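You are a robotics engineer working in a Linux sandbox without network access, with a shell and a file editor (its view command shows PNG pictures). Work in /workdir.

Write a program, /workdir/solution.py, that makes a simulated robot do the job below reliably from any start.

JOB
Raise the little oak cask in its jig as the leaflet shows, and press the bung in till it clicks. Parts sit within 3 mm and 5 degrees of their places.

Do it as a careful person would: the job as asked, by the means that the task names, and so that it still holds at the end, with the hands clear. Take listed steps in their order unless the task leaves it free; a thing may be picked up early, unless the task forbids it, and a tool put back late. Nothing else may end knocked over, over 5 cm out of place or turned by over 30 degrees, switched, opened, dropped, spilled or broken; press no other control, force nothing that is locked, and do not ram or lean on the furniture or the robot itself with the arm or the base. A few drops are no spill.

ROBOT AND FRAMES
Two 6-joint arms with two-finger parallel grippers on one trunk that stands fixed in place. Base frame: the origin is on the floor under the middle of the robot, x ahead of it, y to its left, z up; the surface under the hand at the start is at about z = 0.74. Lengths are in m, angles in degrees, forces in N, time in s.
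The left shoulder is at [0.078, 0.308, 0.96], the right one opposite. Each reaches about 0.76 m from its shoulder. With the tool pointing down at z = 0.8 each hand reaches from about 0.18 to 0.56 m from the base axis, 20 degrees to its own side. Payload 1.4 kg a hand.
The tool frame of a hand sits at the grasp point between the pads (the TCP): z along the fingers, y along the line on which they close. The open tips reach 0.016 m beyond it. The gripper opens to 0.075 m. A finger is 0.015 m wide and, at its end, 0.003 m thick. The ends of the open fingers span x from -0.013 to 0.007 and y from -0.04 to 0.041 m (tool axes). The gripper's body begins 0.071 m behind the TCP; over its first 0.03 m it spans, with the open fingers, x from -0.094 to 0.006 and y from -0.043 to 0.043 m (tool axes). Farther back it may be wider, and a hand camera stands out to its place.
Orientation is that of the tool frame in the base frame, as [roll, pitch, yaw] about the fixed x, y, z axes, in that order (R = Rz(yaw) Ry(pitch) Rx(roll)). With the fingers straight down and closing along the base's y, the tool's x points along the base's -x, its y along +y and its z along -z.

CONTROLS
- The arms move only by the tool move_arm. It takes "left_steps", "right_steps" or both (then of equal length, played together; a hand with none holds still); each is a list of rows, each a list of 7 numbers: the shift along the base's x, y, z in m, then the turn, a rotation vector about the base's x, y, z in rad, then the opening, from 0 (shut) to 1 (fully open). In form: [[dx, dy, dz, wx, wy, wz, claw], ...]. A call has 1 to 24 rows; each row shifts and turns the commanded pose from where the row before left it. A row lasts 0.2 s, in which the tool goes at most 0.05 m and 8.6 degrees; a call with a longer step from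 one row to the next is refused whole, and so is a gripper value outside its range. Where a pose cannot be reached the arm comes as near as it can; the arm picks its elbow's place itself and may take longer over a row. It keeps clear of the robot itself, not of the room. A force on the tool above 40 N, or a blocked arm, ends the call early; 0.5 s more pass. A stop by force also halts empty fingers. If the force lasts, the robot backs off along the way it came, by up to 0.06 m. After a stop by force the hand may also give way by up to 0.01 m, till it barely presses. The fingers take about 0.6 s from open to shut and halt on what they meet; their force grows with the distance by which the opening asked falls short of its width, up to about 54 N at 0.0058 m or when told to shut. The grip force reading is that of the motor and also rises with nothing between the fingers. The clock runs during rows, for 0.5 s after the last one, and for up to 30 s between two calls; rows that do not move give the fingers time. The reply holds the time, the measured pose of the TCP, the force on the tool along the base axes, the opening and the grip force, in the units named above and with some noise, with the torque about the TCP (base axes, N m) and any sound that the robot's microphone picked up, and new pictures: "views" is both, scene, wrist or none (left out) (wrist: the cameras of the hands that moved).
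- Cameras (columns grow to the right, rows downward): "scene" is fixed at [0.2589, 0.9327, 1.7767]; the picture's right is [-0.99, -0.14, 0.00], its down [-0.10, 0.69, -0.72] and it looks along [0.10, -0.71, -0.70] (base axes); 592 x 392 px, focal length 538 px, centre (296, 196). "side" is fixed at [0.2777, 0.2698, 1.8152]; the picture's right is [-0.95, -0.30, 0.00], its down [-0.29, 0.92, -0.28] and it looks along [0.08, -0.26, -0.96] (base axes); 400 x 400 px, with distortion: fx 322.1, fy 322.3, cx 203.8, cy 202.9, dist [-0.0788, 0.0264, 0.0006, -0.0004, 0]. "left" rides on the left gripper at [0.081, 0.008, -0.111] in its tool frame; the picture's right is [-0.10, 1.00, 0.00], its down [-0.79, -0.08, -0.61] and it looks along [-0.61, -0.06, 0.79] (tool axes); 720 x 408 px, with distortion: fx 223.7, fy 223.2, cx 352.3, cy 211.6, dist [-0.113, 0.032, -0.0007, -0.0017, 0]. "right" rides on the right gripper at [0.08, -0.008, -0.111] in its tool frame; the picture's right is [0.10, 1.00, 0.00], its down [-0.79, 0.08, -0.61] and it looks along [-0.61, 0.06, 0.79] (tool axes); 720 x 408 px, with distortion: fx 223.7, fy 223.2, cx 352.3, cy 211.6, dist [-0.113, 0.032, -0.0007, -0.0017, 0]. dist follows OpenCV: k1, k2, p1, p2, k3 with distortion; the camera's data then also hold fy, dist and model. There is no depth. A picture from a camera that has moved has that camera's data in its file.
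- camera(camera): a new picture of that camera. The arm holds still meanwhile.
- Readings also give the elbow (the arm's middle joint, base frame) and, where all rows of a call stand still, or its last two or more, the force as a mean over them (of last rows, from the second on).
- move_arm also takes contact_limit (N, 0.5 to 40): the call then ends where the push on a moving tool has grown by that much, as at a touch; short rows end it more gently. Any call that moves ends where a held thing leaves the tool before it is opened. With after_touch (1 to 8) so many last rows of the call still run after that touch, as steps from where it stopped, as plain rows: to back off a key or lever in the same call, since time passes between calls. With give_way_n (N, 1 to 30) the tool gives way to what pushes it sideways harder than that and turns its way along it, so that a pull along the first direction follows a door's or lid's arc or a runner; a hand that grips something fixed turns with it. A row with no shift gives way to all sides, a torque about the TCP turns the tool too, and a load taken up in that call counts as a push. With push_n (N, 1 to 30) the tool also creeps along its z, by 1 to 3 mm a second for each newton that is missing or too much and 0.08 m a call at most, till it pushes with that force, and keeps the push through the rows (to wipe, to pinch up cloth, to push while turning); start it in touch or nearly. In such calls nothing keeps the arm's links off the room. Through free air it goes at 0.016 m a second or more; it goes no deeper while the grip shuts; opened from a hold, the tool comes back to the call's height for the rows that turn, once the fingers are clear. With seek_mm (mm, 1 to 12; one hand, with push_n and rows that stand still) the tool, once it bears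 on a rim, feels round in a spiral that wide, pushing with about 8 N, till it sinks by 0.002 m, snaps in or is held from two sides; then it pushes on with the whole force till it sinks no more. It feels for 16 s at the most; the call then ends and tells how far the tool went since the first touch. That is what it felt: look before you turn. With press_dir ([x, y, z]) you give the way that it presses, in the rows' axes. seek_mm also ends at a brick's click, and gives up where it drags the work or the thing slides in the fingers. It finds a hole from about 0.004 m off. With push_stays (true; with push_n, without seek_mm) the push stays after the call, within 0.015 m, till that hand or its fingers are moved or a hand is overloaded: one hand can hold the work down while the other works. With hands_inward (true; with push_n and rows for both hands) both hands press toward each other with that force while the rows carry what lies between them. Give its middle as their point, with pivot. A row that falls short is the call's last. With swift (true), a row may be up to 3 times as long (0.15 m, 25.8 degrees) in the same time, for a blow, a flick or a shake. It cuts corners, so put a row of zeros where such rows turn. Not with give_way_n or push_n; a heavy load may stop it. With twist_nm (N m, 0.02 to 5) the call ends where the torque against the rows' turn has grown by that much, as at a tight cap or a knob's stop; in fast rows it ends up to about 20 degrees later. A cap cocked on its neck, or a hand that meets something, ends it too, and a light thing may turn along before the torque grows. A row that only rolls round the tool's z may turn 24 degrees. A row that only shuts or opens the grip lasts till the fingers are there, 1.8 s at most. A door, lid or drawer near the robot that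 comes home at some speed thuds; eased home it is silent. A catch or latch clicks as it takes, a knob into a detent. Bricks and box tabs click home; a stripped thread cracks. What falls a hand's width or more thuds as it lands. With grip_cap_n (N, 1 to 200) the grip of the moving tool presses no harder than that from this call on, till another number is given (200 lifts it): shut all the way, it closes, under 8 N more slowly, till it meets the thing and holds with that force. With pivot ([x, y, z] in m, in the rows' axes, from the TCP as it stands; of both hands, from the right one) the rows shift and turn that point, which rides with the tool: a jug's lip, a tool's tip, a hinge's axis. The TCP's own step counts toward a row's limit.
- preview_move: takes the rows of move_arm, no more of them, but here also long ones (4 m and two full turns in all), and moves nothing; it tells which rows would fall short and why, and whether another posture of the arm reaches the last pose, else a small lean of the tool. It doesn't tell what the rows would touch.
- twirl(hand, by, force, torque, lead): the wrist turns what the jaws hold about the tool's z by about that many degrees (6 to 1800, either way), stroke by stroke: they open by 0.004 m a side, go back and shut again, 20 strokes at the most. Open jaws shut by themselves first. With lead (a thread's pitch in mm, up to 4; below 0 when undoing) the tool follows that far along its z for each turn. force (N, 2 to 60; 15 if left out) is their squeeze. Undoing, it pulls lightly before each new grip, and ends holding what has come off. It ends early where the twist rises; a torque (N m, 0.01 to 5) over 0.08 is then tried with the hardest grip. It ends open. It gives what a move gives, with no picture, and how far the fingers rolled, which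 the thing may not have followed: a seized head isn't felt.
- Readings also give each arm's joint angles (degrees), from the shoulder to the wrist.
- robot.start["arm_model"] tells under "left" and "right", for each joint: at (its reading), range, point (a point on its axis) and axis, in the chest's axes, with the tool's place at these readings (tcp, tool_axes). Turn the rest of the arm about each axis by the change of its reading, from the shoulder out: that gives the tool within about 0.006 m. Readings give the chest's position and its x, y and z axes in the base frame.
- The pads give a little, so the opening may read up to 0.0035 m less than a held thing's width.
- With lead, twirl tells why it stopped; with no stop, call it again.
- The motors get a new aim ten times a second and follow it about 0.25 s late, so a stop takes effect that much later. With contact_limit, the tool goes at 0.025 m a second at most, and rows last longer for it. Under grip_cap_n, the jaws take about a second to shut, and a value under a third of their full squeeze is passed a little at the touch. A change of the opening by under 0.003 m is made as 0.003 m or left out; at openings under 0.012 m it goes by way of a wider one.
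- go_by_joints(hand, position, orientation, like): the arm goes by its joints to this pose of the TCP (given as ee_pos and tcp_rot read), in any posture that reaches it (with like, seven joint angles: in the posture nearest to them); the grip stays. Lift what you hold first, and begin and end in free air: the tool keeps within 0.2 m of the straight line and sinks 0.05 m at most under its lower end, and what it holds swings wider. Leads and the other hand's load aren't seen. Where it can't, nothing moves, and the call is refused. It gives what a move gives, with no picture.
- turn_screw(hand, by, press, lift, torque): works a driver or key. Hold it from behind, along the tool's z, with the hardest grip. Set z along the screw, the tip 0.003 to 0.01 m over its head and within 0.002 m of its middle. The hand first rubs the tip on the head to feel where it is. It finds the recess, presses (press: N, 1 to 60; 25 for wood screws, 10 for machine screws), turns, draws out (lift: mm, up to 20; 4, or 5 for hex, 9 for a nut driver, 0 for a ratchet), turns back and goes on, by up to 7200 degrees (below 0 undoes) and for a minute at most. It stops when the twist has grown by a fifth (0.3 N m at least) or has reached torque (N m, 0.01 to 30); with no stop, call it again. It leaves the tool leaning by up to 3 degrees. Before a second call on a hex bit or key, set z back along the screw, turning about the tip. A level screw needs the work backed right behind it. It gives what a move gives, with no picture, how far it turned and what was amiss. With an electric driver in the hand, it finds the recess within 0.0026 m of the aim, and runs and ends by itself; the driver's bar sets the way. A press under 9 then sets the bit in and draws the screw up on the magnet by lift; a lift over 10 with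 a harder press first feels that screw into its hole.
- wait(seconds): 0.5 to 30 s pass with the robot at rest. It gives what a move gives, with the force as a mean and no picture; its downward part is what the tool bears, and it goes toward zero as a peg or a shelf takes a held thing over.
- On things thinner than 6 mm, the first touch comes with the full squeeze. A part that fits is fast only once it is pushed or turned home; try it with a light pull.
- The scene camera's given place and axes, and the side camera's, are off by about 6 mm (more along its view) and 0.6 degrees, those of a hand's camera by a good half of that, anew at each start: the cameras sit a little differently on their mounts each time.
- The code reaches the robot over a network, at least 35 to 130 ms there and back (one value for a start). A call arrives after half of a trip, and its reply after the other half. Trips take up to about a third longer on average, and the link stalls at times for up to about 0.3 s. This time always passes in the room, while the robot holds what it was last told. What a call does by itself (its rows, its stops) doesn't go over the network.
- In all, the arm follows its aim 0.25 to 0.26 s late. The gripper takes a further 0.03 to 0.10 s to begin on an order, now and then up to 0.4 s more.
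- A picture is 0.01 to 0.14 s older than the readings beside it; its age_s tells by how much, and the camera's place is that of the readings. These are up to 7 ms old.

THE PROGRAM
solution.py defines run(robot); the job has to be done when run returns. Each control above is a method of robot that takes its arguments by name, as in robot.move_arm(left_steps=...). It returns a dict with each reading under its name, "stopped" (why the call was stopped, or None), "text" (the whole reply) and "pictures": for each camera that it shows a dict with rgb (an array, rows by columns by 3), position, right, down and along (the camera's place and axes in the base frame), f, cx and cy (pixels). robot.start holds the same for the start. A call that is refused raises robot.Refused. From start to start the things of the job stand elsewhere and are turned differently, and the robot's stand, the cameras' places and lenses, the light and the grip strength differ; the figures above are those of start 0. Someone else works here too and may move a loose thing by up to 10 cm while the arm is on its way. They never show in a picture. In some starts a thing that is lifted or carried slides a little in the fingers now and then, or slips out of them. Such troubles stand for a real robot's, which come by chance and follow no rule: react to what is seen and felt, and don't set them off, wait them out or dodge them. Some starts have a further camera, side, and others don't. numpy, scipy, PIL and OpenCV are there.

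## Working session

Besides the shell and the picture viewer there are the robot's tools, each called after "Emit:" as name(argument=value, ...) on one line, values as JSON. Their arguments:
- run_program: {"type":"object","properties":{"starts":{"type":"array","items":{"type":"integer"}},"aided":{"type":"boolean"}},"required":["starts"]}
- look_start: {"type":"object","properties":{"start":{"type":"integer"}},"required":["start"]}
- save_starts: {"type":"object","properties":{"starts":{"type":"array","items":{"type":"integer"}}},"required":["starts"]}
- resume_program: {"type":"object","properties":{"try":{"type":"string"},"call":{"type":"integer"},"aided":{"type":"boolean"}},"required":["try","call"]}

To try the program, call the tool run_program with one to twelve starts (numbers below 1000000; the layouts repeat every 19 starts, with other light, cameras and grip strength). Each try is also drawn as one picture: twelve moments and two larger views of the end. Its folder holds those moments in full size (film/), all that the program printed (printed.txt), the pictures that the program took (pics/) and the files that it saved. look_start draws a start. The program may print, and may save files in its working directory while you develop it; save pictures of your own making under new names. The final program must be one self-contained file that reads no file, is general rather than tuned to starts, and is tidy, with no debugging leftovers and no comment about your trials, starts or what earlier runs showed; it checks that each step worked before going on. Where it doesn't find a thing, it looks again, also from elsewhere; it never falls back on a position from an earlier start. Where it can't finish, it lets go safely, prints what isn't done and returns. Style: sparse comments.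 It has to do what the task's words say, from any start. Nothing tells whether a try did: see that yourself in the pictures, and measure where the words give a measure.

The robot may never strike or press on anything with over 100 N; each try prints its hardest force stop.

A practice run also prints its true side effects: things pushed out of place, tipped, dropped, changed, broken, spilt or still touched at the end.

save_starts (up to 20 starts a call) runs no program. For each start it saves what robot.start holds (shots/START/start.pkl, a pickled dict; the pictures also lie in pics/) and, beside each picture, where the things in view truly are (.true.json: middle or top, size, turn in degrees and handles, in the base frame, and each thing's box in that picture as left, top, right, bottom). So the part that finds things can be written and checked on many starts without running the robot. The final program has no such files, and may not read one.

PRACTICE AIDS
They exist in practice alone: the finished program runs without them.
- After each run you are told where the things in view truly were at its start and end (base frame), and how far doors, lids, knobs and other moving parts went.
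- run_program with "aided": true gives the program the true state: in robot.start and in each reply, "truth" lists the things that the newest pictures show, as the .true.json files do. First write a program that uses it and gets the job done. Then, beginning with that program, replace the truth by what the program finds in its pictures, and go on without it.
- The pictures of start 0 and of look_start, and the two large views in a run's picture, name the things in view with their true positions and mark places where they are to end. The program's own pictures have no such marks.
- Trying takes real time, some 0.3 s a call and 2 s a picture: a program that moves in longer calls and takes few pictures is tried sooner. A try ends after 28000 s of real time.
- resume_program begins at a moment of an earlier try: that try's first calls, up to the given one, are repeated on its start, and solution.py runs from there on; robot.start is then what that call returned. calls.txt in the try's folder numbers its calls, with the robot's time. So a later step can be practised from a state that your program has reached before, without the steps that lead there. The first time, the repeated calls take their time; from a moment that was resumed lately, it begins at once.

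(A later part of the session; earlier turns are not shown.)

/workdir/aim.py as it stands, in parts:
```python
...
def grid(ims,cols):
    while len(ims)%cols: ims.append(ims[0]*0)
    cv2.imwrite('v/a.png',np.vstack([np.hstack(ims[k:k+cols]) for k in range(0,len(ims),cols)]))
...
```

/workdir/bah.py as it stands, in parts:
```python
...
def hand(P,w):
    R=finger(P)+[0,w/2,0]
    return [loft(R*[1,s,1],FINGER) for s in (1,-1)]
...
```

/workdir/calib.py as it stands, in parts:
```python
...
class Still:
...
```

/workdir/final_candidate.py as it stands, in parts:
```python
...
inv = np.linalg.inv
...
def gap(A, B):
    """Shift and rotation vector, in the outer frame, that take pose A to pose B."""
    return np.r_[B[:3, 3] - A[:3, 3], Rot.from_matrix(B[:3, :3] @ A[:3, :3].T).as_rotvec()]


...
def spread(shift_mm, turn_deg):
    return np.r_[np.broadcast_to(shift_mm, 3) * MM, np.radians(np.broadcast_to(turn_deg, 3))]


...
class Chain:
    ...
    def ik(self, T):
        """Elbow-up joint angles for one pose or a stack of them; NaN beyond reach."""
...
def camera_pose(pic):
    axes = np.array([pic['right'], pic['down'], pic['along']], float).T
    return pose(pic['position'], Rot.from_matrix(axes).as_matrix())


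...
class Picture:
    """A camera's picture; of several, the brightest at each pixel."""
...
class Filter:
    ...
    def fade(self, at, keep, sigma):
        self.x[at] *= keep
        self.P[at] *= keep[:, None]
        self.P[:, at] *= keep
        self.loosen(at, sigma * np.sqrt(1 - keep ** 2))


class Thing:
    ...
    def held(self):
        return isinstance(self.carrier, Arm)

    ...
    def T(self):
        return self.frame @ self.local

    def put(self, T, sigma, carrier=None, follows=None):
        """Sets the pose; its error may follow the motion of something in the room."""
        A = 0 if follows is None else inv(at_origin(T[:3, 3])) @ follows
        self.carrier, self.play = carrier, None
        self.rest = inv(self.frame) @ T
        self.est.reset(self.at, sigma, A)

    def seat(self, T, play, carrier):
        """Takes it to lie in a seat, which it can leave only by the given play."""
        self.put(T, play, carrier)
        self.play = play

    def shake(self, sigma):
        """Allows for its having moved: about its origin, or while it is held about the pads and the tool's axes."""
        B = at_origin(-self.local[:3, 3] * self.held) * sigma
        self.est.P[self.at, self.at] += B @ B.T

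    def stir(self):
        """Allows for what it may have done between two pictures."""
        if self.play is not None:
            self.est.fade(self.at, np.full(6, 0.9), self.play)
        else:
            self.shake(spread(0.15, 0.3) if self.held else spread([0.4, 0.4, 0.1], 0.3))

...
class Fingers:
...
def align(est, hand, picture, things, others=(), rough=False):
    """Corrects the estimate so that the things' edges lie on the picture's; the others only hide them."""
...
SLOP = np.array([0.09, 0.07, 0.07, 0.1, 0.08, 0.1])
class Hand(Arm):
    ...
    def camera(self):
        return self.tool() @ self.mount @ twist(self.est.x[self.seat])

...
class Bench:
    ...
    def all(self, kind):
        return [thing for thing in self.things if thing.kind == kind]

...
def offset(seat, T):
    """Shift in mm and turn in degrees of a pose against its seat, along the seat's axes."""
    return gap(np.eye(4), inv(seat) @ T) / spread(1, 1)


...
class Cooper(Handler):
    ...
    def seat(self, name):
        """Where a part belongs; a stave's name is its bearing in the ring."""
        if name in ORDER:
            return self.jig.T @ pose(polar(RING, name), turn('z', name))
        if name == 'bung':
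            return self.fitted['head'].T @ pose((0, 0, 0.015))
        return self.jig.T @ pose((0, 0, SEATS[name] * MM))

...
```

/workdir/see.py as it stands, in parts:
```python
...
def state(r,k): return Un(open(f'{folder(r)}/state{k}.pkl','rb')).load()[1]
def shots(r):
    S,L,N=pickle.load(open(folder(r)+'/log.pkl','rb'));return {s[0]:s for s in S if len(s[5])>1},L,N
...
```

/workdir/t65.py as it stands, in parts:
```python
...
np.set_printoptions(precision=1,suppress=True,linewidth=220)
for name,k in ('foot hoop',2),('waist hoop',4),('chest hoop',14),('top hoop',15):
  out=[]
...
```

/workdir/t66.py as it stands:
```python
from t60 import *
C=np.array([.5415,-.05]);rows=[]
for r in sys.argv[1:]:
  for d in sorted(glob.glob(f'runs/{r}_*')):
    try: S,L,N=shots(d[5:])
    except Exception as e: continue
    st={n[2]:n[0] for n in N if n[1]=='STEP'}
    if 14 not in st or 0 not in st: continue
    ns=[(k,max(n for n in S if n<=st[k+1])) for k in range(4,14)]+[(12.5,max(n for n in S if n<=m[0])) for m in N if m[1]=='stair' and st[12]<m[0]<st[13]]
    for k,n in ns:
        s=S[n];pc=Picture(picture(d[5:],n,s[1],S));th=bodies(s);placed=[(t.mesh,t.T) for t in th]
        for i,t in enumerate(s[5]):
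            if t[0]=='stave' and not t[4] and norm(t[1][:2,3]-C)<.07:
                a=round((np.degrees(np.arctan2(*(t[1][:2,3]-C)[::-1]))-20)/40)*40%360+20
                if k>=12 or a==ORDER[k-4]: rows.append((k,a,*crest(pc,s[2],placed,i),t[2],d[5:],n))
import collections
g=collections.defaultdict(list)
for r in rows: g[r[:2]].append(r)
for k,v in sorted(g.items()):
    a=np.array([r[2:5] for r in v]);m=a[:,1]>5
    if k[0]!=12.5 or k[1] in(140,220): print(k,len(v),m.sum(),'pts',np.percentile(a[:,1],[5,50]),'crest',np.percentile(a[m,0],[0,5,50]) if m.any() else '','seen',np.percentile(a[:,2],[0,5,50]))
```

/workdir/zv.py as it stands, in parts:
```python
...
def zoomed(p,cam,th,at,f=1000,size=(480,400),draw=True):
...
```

```bash
cd /workdir && for s in 112 113 114 115 116 117 118 119 120 121 122 123; do d=$(ls -d runs/042_*$s 2>/dev/null); echo "== $d"; grep -v "^$" $d/printed.txt | head -20; done; cat mont.py
```

```text
== runs/042_start112
The cask is raised, and the bung is home.
== runs/042_start113
The cask is raised, and the bung is home.
== runs/042_start114
Setback with the foot hoop: something is in the way.
Setback with the head: stopped in row 9 (right hand): the held thing left the tool; the commanded pose is now the measured one.
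The cask is raised, and the bung is home.
== runs/042_start115
Setback with the stave at 260 degrees: the stave does not go into the groove.
The cask is raised, and the bung is home.
== runs/042_start116
The cask is raised, and the bung is home.
== runs/042_start117
The cask is raised, and the bung is home.
== runs/042_start118
Setback with the stave at 20 degrees: the stave does not go into the groove.
The cask is raised, and the bung is home.
== runs/042_start119
Setback with the chest hoop: stopped in row 6 (right hand): the held thing left the tool; the commanded pose is now the measured one.
Setback with the chest hoop: the fingers do not get to their place.
Setback with the chest hoop: the fingers do not get to their place.
Setback with the chest hoop: the fingers do not get to their place.
Setback with the chest hoop: the fingers do not get to their place.
Setback with the chest hoop: the fingers do not get to their place.
The cask is raised, and the bung is home.
== runs/042_start120
Setback with the stave at 260 degrees: the stave does not go into the groove.
Setback with the stave at 180 degrees: a neighbour has been pushed in.
Setback with the stave at 180 degrees: a neighbour has been pushed in.
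Setback with the stave at 180 degrees: a neighbour has been pushed in.
Setback with the stave at 180 degrees: a neighbour has been pushed in.
Setback with the stave at 180 degrees: a neighbour has been pushed in.
Setback with the stave at 180 degrees: a neighbour has been pushed in.
Setback with the stave at 180 degrees: a neighbour has been pushed in.
Setback with the stave at 180 degrees: something is in the way.
Setback with the stave at 180 degrees: something is in the way.
Setback with the stave at 180 degrees: stopped in row 1 (left hand): the held thing left the tool; the commanded pose is now the measured one.
Setback with the head: something is in the way.
Setback with the head: it does not sit as it should.
The cask is raised, and the bung is home.
== runs/042_start121
Setback with the stave at 260 degrees: stopped in row 8 (left hand): the held thing left the tool; the commanded pose is now the measured one.
Setback with the head: it does not sit as it should.
The cask is raised, and the bung is home.
== runs/042_start122
Setback with the bottom: it has been moved.
Setback with the stave at 340 degrees: stopped in row 8 (right hand): the held thing left the tool; the commanded pose is now the measured one.
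The cask is raised, and the bung is home.
== runs/042_start123
Setback with the stave at 20 degrees: something is in the way.
Setback with the stave at 20 degrees: something is in the way.
Setback with the stave at 20 degrees: something is in the way.
Setback with the top hoop: it has been moved.
The cask is raised, and the bung is home.
import sys,cv2,numpy as np
# mont.py out cols scale [crop x0,y0,x1,y1] files...
out,cols,sc=sys.argv[1],int(sys.argv[2]),float(sys.argv[3]);fs=sys.argv[4:];crop=None
rot=False
if fs[0]=='rot': rot=True;fs=fs[1:]
if ',' in fs[0]: crop=list(map(int,fs[0].split(',')));fs=fs[1:]
ims=[]
for f in fs:
    im=cv2.imread(f)
    if crop: im=im[crop[1]:crop[3],crop[0]:crop[2]]
    if rot: im=im[::-1,::-1]
    im=cv2.resize(im,None,fx=sc,fy=sc,interpolation=cv2.INTER_CUBIC if sc>1 else cv2.INTER_AREA)
    cv2.putText(im,f.split('/')[-1][:-4],(3,14),0,0.5,(0,255,255),1)
    ims.append(im)
h=max(i.shape[0] for i in ims);w=max(i.shape[1] for i in ims)
ims=[cv2.copyMakeBorder(i,0,h-i.shape[0],0,w-i.shape[1],0) for i in ims]
while len(ims)%cols: ims.append(ims[0]*0)
cv2.imwrite(out,np.vstack([np.hstack(ims[k:k+cols]) for k in range(0,len(ims),cols)]))
```

```bash
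cd /workdir && ls runs/042_start119/pics | awk -F_ '$1>=600 && $1<=830' | tr '\n' ' '; echo; ls runs/042_start123/pics | awk -F_ '$1>=165 && $1<=275' | tr '\n' ' '; echo; ls runs/042_start114/pics | awk -F_ '$1>=40 && $1<=100' | tr '\n' ' '; echo;  ls runs/042_start121/pics | awk -F_ '$1>=760 && $1<=900' | tr '\n' ' '
```

```text
601_left.json 601_left.png 602_left.json 602_left.png 609_left.json 609_left.png 610_left.json 610_left.png 612_left.json 612_left.png 617_left.json 617_left.png 620_right.json 620_right.png 622_right.json 622_right.png 624_right.json 624_right.png 629_right.json 629_right.png 637_right.json 637_right.png 640_right.json 640_right.png 642_right.json 642_right.png 644_right.json 644_right.png 646_right.json 646_right.png 654_right.json 654_right.png 662_right.json 662_right.png 670_right.json 670_right.png 673_right.json 673_right.png 676_right.json 676_right.png 678_right.json 678_right.png 686_right.json 686_right.png 694_right.json 694_right.png 702_right.json 702_right.png 705_right.json 705_right.png 707_right.json 707_right.png 709_right.json 709_right.png 717_right.json 717_right.png 726_right.json 726_right.png 734_right.json 734_right.png 737_right.json 737_right.png 739_right.json 739_right.png 741_right.json 741_right.png 749_right.json 749_right.png 757_right.json 757_right.png 765_right.json 765_right.png 769_right.json 769_right.png 771_right.json 771_right.png 773_right.json 773_right.png 781_right.json 781_right.png 789_right.json 789_right.png 797_right.json 797_right.png 800_right.json 800_right.png 802_right.json 802_right.png 804_right.json 804_right.png 809_right.json 809_right.png 813_right.json 813_right.png 814_right.json 814_right.png 815_right.json 815_right.png 817_right.json 817_right.png 825_right.json 825_right.png 826_right.json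 826_right.png 829_right.json 829_right.png 
168_left.json 168_left.png 172_left.json 172_left.png 175_left.json 175_left.png 177_left.json 177_left.png 181_left.json 181_left.png 187_left.json 187_left.png 193_left.json 193_left.png 197_left.json 197_left.png 202_left.json 202_left.png 206_left.json 206_left.png 209_left.json 209_left.png 217_left.json 217_left.png 226_left.json 226_left.png 231_left.json 231_left.png 232_left.json 232_left.png 234_left.json 234_left.png 235_left.json 235_left.png 237_left.json 237_left.png 242_left.json 242_left.png 246_right.json 246_right.png 249_right.json 249_right.png 251_right.json 251_right.png 256_right.json 256_right.png 261_right.json 261_right.png 263_right.json 263_right.png 265_right.json 265_right.png 266_right.json 266_right.png 271_right.json 271_right.png 272_right.json 272_right.png 275_right.json 275_right.png 
041_right.json 041_right.png 043_right.json 043_right.png 047_right.json 047_right.png 049_right.json 049_right.png 055_right.json 055_right.png 060_right.json 060_right.png 062_right.json 062_right.png 065_right.json 065_right.png 070_right.json 070_right.png 072_right.json 072_right.png 076_right.json 076_right.png 079_right.json 079_right.png 081_right.json 081_right.png 082_right.json 082_right.png 090_right.json 090_right.png 100_right.json 100_right.png 
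762_right.json 762_right.png 763_right.json 763_right.png 771_right.json 771_right.png 780_right.json 780_right.png 781_right.json 781_right.png 789_right.json 789_right.png 793_right.json 793_right.png 794_right.json 794_right.png 799_right.json 799_right.png 803_right.json 803_right.png 805_right.json 805_right.png 807_right.json 807_right.png 809_right.json 809_right.png 814_right.json 814_right.png 819_right.json 819_right.png 821_right.json 821_right.png 823_right.json 823_right.png 826_right.json 826_right.png 827_right.json 827_right.png 835_right.json 835_right.png 839_right.json 839_right.png 841_right.json 841_right.png 846_left.json 846_left.png 848_left.json 848_left.png 851_left.json 851_left.png 853_left.json 853_left.png 858_left.json 858_left.png 861_left.json 861_left.png 863_left.json 863_left.png 867_left.json 867_left.png 869_left.json 869_left.png 873_left.json 873_left.png 876_left.json 876_left.png 878_left.json 878_left.png 884_left.json 884_left.png 888_left.json 888_left.png 891_right.json 891_right.png 894_right.json 894_right.png 896_right.json 896_right.png 
```

```bash
cd /workdir && P=runs/042_start119/pics; python3 mont.py v/a.png 3 0.9 100,0,620,408 $P/620_right.png $P/629_right.png $P/637_right.png $P/640_right.png $P/644_right.png $P/646_right.png $P/670_right.png $P/702_right.png $P/804_right.png $P/809_right.png $P/813_right.png $P/815_right.png; sed -n '618,680p' runs/042_start119/calls.txt | cut -c1-170
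```

```text
618 1072.1 s move_arm
619 1074.8 s move_arm
620 1075.6 s move_arm
621 1078.1 s move_arm
622 1078.9 s move_arm
623 1080.3 s move_arm
624 1081.5 s move_arm
625 1082.7 s move_arm
626 1083.9 s move_arm
627 1085.1 s move_arm
628 1086.3 s move_arm
629 1087.5 s move_arm
630 1088.3 s move_arm
631 1089.9 s move_arm
632 1091.1 s move_arm
633 1092.3 s move_arm
634 1093.5 s move_arm
635 1094.7 s move_arm
636 1095.9 s move_arm
637 1097.1 s move_arm
638 1097.9 s move_arm
639 1099.4 s move_arm
640 1100.6 s move_arm
641 1101.8 s move_arm
642 1103.0 s move_arm
643 1104.2 s move_arm
644 1105.4 s move_arm
645 1106.6 s move_arm
646 1107.4 s move_arm
647 1110.5 s move_arm
648 1112.8 s move_arm
649 1113.6 s move_arm
650 1116.5 s move_arm
651 1117.3 s move_arm
652 1119.9 s move_arm
653 1120.7 s move_arm
654 1122.3 s move_arm
655 1123.5 s move_arm
656 1124.7 s move_arm
657 1125.9 s move_arm
658 1127.1 s move_arm
659 1128.3 s move_arm
660 1129.5 s move_arm
661 1130.3 s move_arm
662 1131.8 s move_arm
663 1133.0 s move_arm
664 1134.2 s move_arm
665 1135.5 s move_arm
666 1136.7 s move_arm
667 1137.9 s move_arm
668 1139.1 s move_arm
669 1139.9 s move_arm
670 1141.5 s move_arm
671 1142.7 s move_arm
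672 1143.9 s move_arm
673 1145.1 s move_arm
674 1146.3 s move_arm
675 1147.5 s move_arm
676 1148.7 s move_arm
677 1149.5 s move_arm
678 1152.7 s move_arm
679 1155.2 s move_arm
680 1156.0 s move_arm
```

View /workdir/v/a.png

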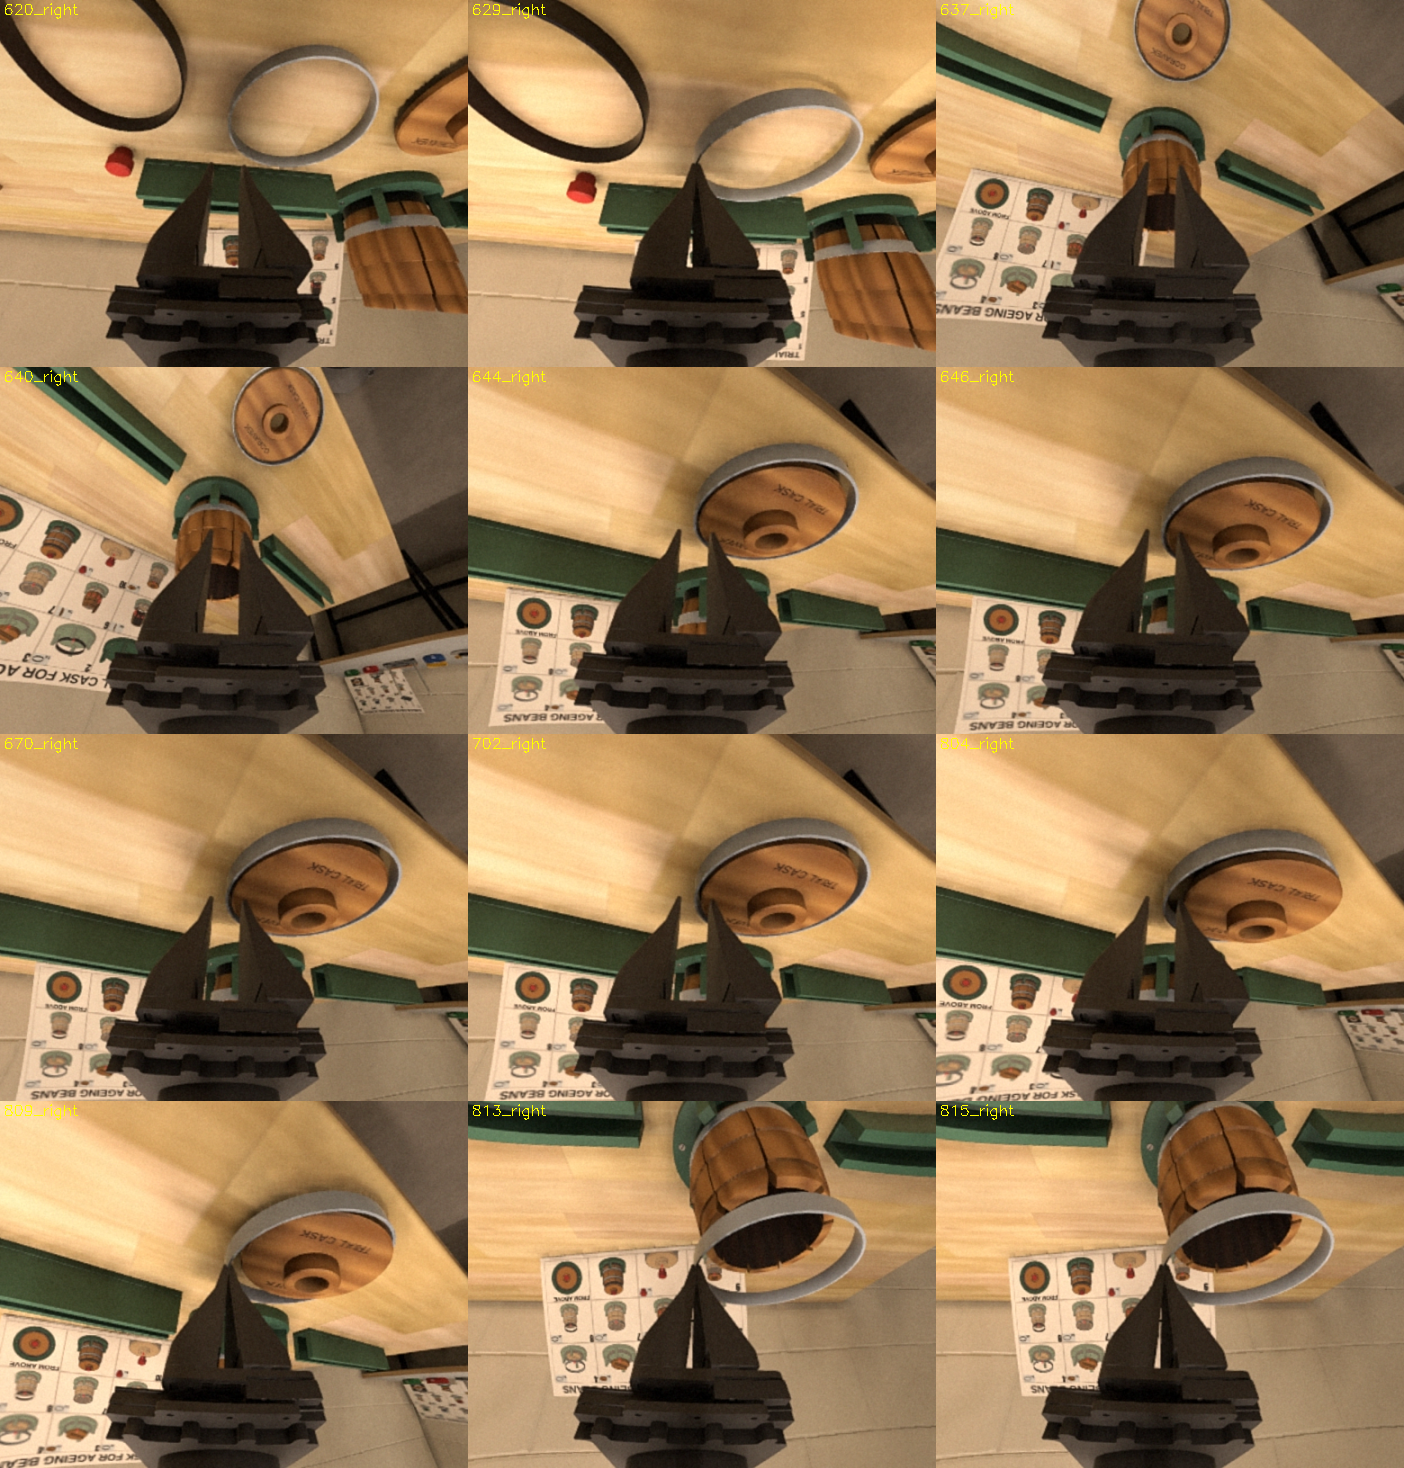

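```bash
cd /workdir && P=runs/042_start123/pics; python3 mont.py v/a.png 4 0.85 150,0,570,360 $P/177_left.png $P/181_left.png $P/187_left.png $P/193_left.png $P/197_left.png $P/202_left.png $P/206_left.png $P/209_left.png $P/217_left.png $P/226_left.png $P/231_left.png $P/235_left.png;  P=runs/042_start114/pics; python3 mont.py v/b.png 4 0.85 150,0,570,360 $P/049_right.png $P/055_right.png $P/060_right.png $P/062_right.png $P/065_right.png $P/070_right.png $P/072_right.png $P/076_right.png $P/079_right.png $P/082_right.png $P/090_right.png $P/100_right.png
```

```text
(no output)
```

View /workdir/v/a.png

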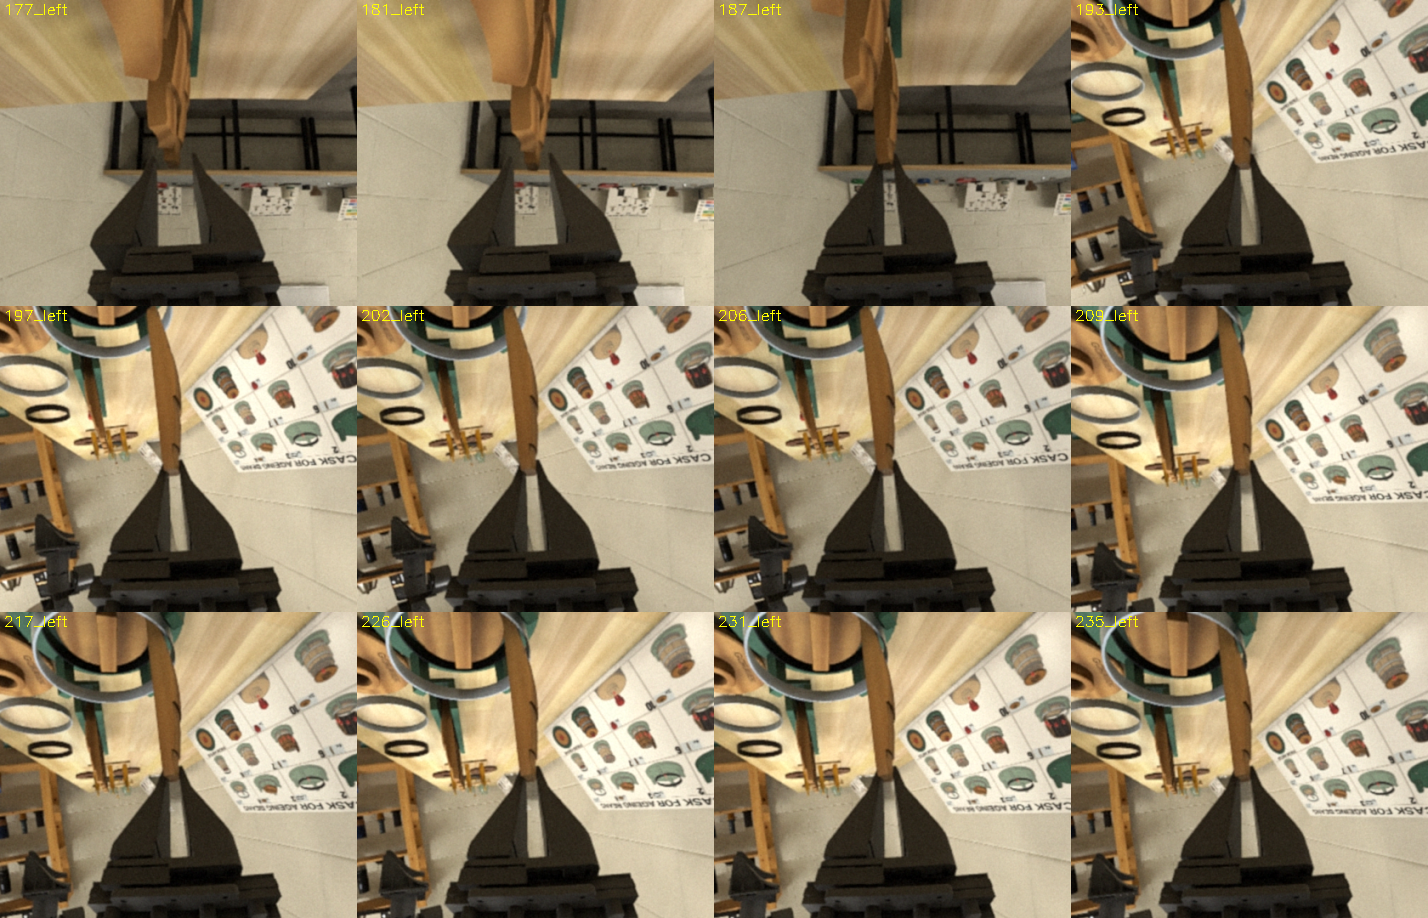

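View /workdir/v/b.png

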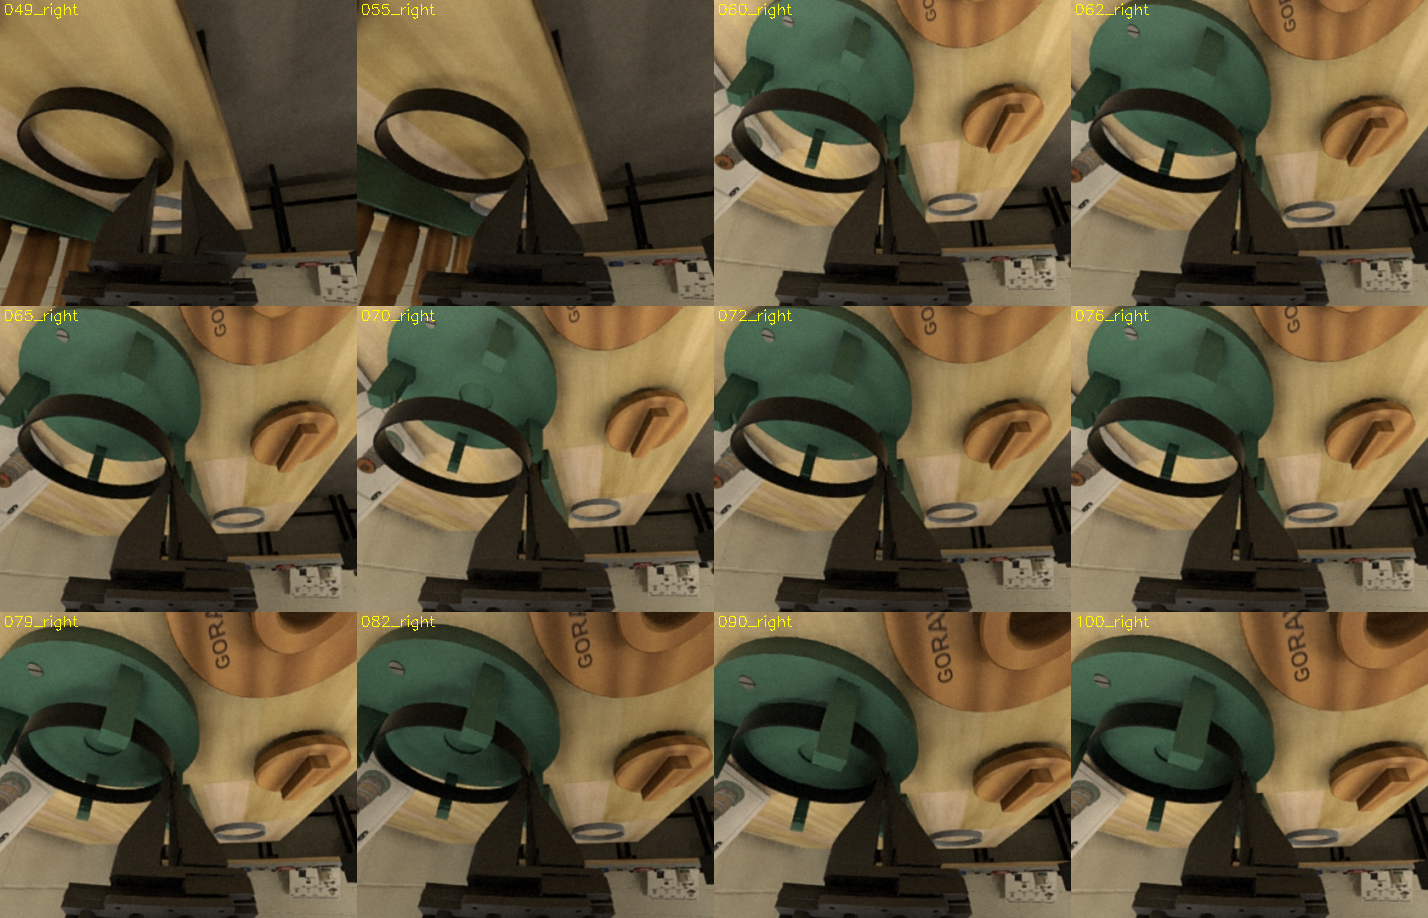

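```bash
cd /workdir && grep -h "in the way" runs/0[34]*/notes.txt | wc -l; grep "in the way" runs/0[34]*/notes.txt | cut -c1-100; awk '/STEP 4 /,/STEP 5 /' runs/043_start123/notes.txt | cut -c1-220; ls runs/042_start123; cat runs/042_start123/pics/193_left.json | head -c 900
```

```text
3
runs/032_start28/notes.txt:246 setback something is in the way
runs/039_start2/notes.txt:433 setback something is in the way
runs/039_start2/notes.txt:441 setback something is in the way
176 STEP 4 (20,) 50
176 plan 5.97 left stave [513.1 314.7] lean 44 [0.  4.8 0. ]
190 grip stave [ 0.7 -0.   0.  -0.   0.1 -0. ] 0.0087
192 held stave 0.8986 80 0.0084 [ -0.7   2.5 144.9 102.5 100.4 -41.9]
193 way [1.9] [-6.  -1.5 -0.1] [-7.5 -1.5 -0.1] [-16.   -4.   -0.6] [35.4 38.  64.7]
197 held stave 0.9667 133 0.0084 [ -0.8   2.7 145.  102.2  99.7 -39.6]
220 stair 21 [-0.3  0.8  0.3 -0.8  0.1  0.7] 0.9934
226 regained bottom 0.3591 1 [-2.  -1.1  1.6 -2.9  4.7  0.4]
226 stair 13 [-0.2  0.4 -0.9 -0.6  0.5  0.1] 0.9642
230 stair 6 [ 1.4  0.5  0.5 -0.2  0.6  0.7] 0.9196
230 floor [-1.   0.4] [-0.5 -0.4 -0.1] [-1.7 -0.5 -2.5] 0
234 let go stave 0.8801 112 [ 0.5  1.1 -0.  -1.3  0.7  3.7]
234 STEP 5 (60,) 65
calls.txt
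film
film.png
pics
printed.txt
solution.py
{"position": [0.5232, 0.127, 0.9387], "right": [0.9464, 0.27, 0.1771], "down": [-0.173, -0.0391, 0.9842], "along": [0.2727, -0.962, 0.0098], "f": 223.7, "cx": 352.3, "cy": 211.6, "fy": 223.2, "dist": [-0.113, 0.032, -0.0007, -0.0017, 0], "model": "radial", "age_s": 0.047}
```

```bash
cd /workdir && cat > t67.py <<'EOF'
from see import *
import builtins;builtins.note=lambda *a:None
np.set_printoptions(precision=1,suppress=True,linewidth=220)
ims=[];job=state('043_start123',4);est=job.est;hand=job.left
S,L,N=shots('043_start123');s=S[197];held=next(t for t in s[5] if t[4]);local=inv(s[3])@held[1]
st=min(job.all('stave'),key=lambda t:-t.T[1,3]);st.put(hand.T@local,spread(2,3),hand);hand.held=st
for n in sys.argv[1:]:
    f=glob.glob(f'runs/042_start123/pics/{n}_*.png')[0]
    p=pic(f);pc=Picture(p);hand.q=hand.motor=hand.chain.ik(camera_pose(p)@inv(hand.mount));hand.width=.0085
    est.fade(hand.slop,np.zeros(6),SLOP*2);st.shake(spread(1,1.5))
    align(est,hand,pc,job.things,[Fingers(hand)],True)
    for _ in range(2): st.stir();align(est,hand,pc,job.things,[Fingers(hand)],0)
    print(n,offset(job.seat(20),st.T),round(st.seen,2),st.shown,'q',hand.q,'local',gap(local,st.local)/spread(1,1),'waist',offset(job.seat('waist hoop'),job.fitted['waist hoop'].T)[:3],job.fitted['waist hoop'].seen)
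    im=zoomed(p,hand.camera(),[Still(t.mesh,t.T) for t in job.things],st.T[:3,3]+(0,0,.03),400,(400,330));cv2.putText(im,str(n),(4,16),0,.6,(0,255,0),2);ims.append(im)
grid(ims,3)
EOF
export OMP_NUM_THREADS=1; python3 t67.py 193 197 202 206 209 217; grep -n "def grid" -A6 zv.py; sed -n '188,210p' runs/042_start123/calls.txt
```

```text
193 [ -4.9   0.4  58.2 -13.6  -7.3  -2.1] 0.97 135 q [ 24.5  41.9  69.7  23.1  57.5 -35.1] local [ 0.3  0.8 -1.5  0.   0.7  0.5] waist [-0.4  1.1  0.1] 0.7654685481097175
197 [ -4.9   0.4  63.2 -13.6  -3.2  -0.6] 0.98 136 q [ 23.4  44.8  63.1  27.9  55.9 -32.9] local [ 0.3 -1.5 -1.7  0.8  0.7 -0.2] waist [-0.3  1.1  0.2] 0.7275142349456907
202 [ -2.4   1.9  62.3 -13.6  -3.9  -0.3] 0.97 134 q [ 23.5  44.1  64.8  26.3  56.6 -32.8] local [ 0.5 -1.7 -2.   0.9  0.8 -0.2] waist [-0.3  1.   0.3] 0.889035689122034
206 [ -3.5   1.3  62.8 -13.9  -3.6  -0.3] 0.97 138 q [ 23.5  43.9  65.3  25.8  56.5 -32.6] local [ 0.5 -2.3 -2.   1.1  0.8 -0.3] waist [-0.3  1.   0.3] 0.8613028139816568
209 [-0.2  0.5 26.4 -5.6 -1.6  0. ] 0.99 124 q [ 26.   59.2  39.1  44.3  61.7 -34.2] local [ 0.9 -2.5 -2.2  1.3  0.8 -0.2] waist [-0.3  1.   0.3] 0.6285422035454029
217 [-0.6  2.9 20.6 -4.7 -1.6 -0.5] 0.96 123 q [ 26.   60.3  37.9  44.9  61.7 -34.7] local [ 1.4 -2.6 -2.9  1.4  1.2 -0.1] waist [-0.3  1.   0.3] 0.6396529373158432
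188 359.0 s move_arm
189 360.2 s move_arm
190 361.4 s move_arm
191 362.3 s move_arm
192 363.8 s move_arm
193 365.1 s move_arm
194 366.3 s move_arm
195 367.5 s move_arm
196 368.3 s move_arm
197 369.7 s move_arm
198 371.3 s move_arm
199 372.1 s move_arm
200 373.4 s move_arm
201 375.1 s move_arm
202 375.9 s move_arm
203 377.4 s move_arm
204 378.6 s move_arm
205 380.8 s move_arm
206 381.6 s move_arm
207 387.7 s move_arm
208 391.2 s move_arm
209 394.6 s move_arm
210 395.4 s move_arm
```

```bash
cd /workdir && cat t59.py; cat t58.py | head -30; ls runs/042_start120/pics | grep png | awk -F_ '$1>=560 && $1<=1000' | sed 's/.png//;s/_left/L/;s/_right/R/' | tr '\n' ' '; export OMP_NUM_THREADS=1; python3 t66.py 040 043 2>&1 | tail -32
```

```text
from see import *
np.set_printoptions(precision=1,suppress=True,linewidth=220)
job=state('043_start120',13);est=job.est
S,L,N=shots('043_start120');st={n[2]:n[0] for n in N if n[1]=='STEP'}
loc=[inv(S[n][3])@t[1] for n in sorted(S) if st[12]<n<st[13] for t in S[n][5] if t[4]][3]
job.things=[t for t in job.things if t.kind in('jig','long rack','short rack') or t.carrier]
last=job.fitted.pop(180)
ims=[]
for n in sys.argv[1:]:
    f=glob.glob(f'runs/042_start120/pics/{n}_*.png')[0];hand=job.left
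    p=pic(f);pc=Picture(p);hand.q=hand.motor=hand.chain.ik(camera_pose(p)@inv(hand.mount));hand.width=.0087
    est.fade(hand.slop,np.zeros(6),SLOP*2);x,P=est.x.copy(),est.P.copy();best=None
    last.put(hand.T@loc,np.zeros(6),hand)
    s=job.ring[140];oth=[t for t in job.things if t not in(s,last)]
    for t in job.fitted.values(): t.stir();t.shake(spread(.5,1))
    align(est,hand,pc,oth,[Fingers(hand),s,last],True)
    x1,P1=est.x.copy(),est.P.copy()
    for roll in -12,-8,-4,0,4,8,12:
        est.x,est.P=x1.copy(),P1.copy();last.put(hand.T@pose(R=turn('y',roll))@loc,np.zeros(6),hand);last.shake(spread([3,.7,3],[2,3,2]))
        align(est,hand,pc,[last],oth+[Fingers(hand)],True)
        if last.seen>.7:print('   ',roll,offset(job.seat(180),last.T),'%.2f'%last.seen)
        if best is None or last.seen>best[0]: best=last.seen,last.T,est.x.copy(),est.P.copy()
    est.x,est.P=best[2:];last.put(best[1],spread(.1,.1),hand)
    print(n,offset(job.seat(180),last.T),best[0],gap(np.eye(4),inv(last.local))/spread(1,1))
    im=zoomed(p,hand.camera(),[Still(t.mesh,t.T) for t in job.things],last.T[:3,3]+(0,0,.05),520,(400,480));cv2.putText(im,n,(4,16),0,.6,(0,255,0),2);ims.append(im)
    est.x,est.P=x,P
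grid(ims,4)
from see import *
np.set_printoptions(precision=1,suppress=True,linewidth=220)
job=state('043_start120',13);est=job.est;held0=None
job.things=[t for t in job.things if t.kind in('jig','long rack','short rack') or t.carrier]
last=job.fitted.pop(180);job.things.remove(last)
ims=[]
for n in sys.argv[1:]:
    f=glob.glob(f'runs/042_start120/pics/{n}_*.png')[0];hand=job.left if 'left' in f else job.right
    p=pic(f);pc=Picture(p);hand.q=hand.motor=hand.chain.ik(camera_pose(p)@inv(hand.mount));hand.width=.0087 if hand is job.left else .028
    est.fade(hand.slop,np.zeros(6),SLOP*2);x,P=est.x.copy(),est.P.copy();best=None
    s=job.ring[140];oth=[t for t in job.things if t is not s]
    for t in job.fitted.values(): t.stir();t.shake(spread(.5,1))
    align(est,hand,pc,oth,[Fingers(hand),s]+([last] if 0 else []),True)
    x1,P1=est.x.copy(),est.P.copy()
    for lean in 0,-5,-10,-15,-20,-26:
        est.x,est.P=x1.copy(),P1.copy();s.put(job.seat(140)@about((0,0,8),turn('y',lean)),spread([1.5,1.5,3],[3,3,5]),job.jig)
        align(est,hand,pc,[s],oth+[Fingers(hand)],True)
        if best is None or s.seen>best[0]: best=s.seen,s.T,est.x.copy(),est.P.copy()
    est.x,est.P=best[2:];s.put(best[1],spread(.5,.5),job.jig);align(est,hand,pc,job.things,[Fingers(hand)])
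    print(n,hand.name,'140:',offset(job.seat(140),s.T),'%.2f'%s.seen,'100:',offset(job.seat(100),job.ring[100].T),'220:',offset(job.seat(220),job.ring[220].T),'tool',offset(job.seat(180),hand.T)[:3])
    print('      bottom',offset(job.seat('bottom'),job.fitted['bottom'].T),'%.2f'%job.fitted['bottom'].seen,job.fitted['bottom'].shown,'hoop',offset(job.seat('foot hoop'),job.fitted['foot hoop'].T)[:5],'%.2f'%job.fitted['foot hoop'].seen)
    im=zoomed(p,hand.camera(),[Still(t.mesh,t.T) for t in job.things],job.jig.T[:3,3]+(0,0,.07),520,(400,480));cv2.putText(im,n,(4,16),0,.6,(0,255,0),2);ims.append(im)
    est.x,est.P=x,P
grid(ims,4)
1000R 561R 565L 567L 570L 575L 578L 579L 581L 583L 585L 593L 601L 604L 606L 608L 610L 614R 617R 619R 627R 632R 636L 637L 639L 641L 643L 645L 647L 649L 651L 653L 655L 660R 663R 665R 667R 671R 675L 676L 678L 681L 683L 685L 687L 689L 691L 693L 695L 699R 702R 704R 708R 710R 715R 719L 720L 722L 724L 726L 728L 730L 734L 737L 740L 745R 748R 750R 752R 756R 760R 764L 765L 769L 771L 773L 775L 777L 780L 782L 785L 789R 792R 794R 796R 798R 802R 806L 807L 814L 820L 822L 825L 827L 829L 831L 833L 837R 840R 842R 846R 848R 853R 857L 858L 863L 866L 868L 871L 873L 875L 877L 879L 883R 886R 888R 891R 893R 897R 901L 902L 904L 906L 908L 911L 917R 920R 922R 925R 928R 932R 936L 937L 941L 943L 945L 947L 949L 951L 955L 957L 959L 961L 964L 966L 968L 977L 979L 982L 989L 991L 993L 996R 998R (4, 20) 4 4 pts [12. 12.] crest [0.3  0.38 0.92] seen [0.88 0.88 0.9 ]
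(5, 60) 4 4 pts [ 8.15 10.5 ] crest [0.89 0.9  0.97] seen [0.84 0.85 0.96]
(6, 340) 4 4 pts [12.45 15.  ] crest [0.99 0.99 0.99] seen [0.93 0.94 0.96]
(7, 300) 4 4 pts [17.  17.5] crest [0.98 0.98 0.99] seen [0.94 0.95 0.95]
(8, 260) 4 4 pts [ 9. 10.] crest [0.78 0.81 0.99] seen [0.96 0.96 0.97]
(9, 100) 4 4 pts [19. 19.] crest [0.99 0.99 0.99] seen [0.93 0.93 0.94]
(10, 220) 4 4 pts [14.15 15.5 ] crest [0.93 0.94 1.  ] seen [0.87 0.88 0.92]
(11, 140) 4 4 pts [18.15 19.  ] crest [0.96 0.97 1.  ] seen [0.93 0.93 0.95]
(12, 20) 4 4 pts [20. 21.] crest [0.55 0.59 0.86] seen [0.61 0.65 0.9 ]
(12, 60) 4 4 pts [17.15 18.5 ] crest [0.57 0.61 0.87] seen [0.62 0.66 0.9 ]
(12, 100) 4 4 pts [24.  24.5] crest [0.86 0.88 0.99] seen [0.87 0.88 0.97]
(12, 140) 4 4 pts [16.15 17.  ] crest [0.93 0.94 1.  ] seen [0.79 0.81 0.98]
(12, 180) 4 4 pts [10.45 14.5 ] crest [0.87 0.88 0.92] seen [0.89 0.9  0.94]
(12, 220) 4 4 pts [17.15 18.5 ] crest [0.71 0.74 0.9 ] seen [0.74 0.75 0.86]
(12, 260) 4 4 pts [16.2 23. ] crest [0.73 0.75 0.83] seen [0.39 0.46 0.85]
(12, 300) 4 4 pts [16.5 25. ] crest [0.76 0.76 0.79] seen [0.5  0.54 0.74]
(12, 340) 4 4 pts [24.15 25.  ] crest [0.68 0.69 0.74] seen [0.66 0.66 0.7 ]
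(12.5, 140) 20 20 pts [16.9 18. ] crest [0.92 0.92 1.  ] seen [0.7  0.78 0.93]
(12.5, 220) 20 20 pts [ 8.9 15. ] crest [0.62 0.72 0.9 ] seen [0.59 0.61 0.81]
(13, 20) 4 4 pts [22. 22.] crest [0.84 0.85 0.93] seen [0.87 0.87 0.92]
(13, 60) 4 4 pts [21.3 23. ] crest [0.86 0.86 0.89] seen [0.85 0.85 0.87]
(13, 100) 4 4 pts [19.45 23.  ] crest [0.94 0.94 0.96] seen [0.86 0.87 0.96]
(13, 140) 4 4 pts [16.45 22.5 ] crest [0.96 0.96 1.  ] seen [0.82 0.82 0.86]
(13, 180) 4 4 pts [11.75 16.5 ] crest [0.64 0.69 1.  ] seen [0.77 0.78 0.84]
(13, 220) 4 4 pts [19.3 21.5] crest [1. 1. 1.] seen [0.92 0.92 0.96]
(13, 260) 4 4 pts [14.3 16. ] crest [1. 1. 1.] seen [0.9  0.91 0.93]
(13, 300) 4 4 pts [13.75 19.5 ] crest [0.94 0.95 0.99] seen [0.78 0.78 0.82]
(13, 340) 4 4 pts [15.6 20. ] crest [0.94 0.95 0.98] seen [0.95 0.95 0.97]
```

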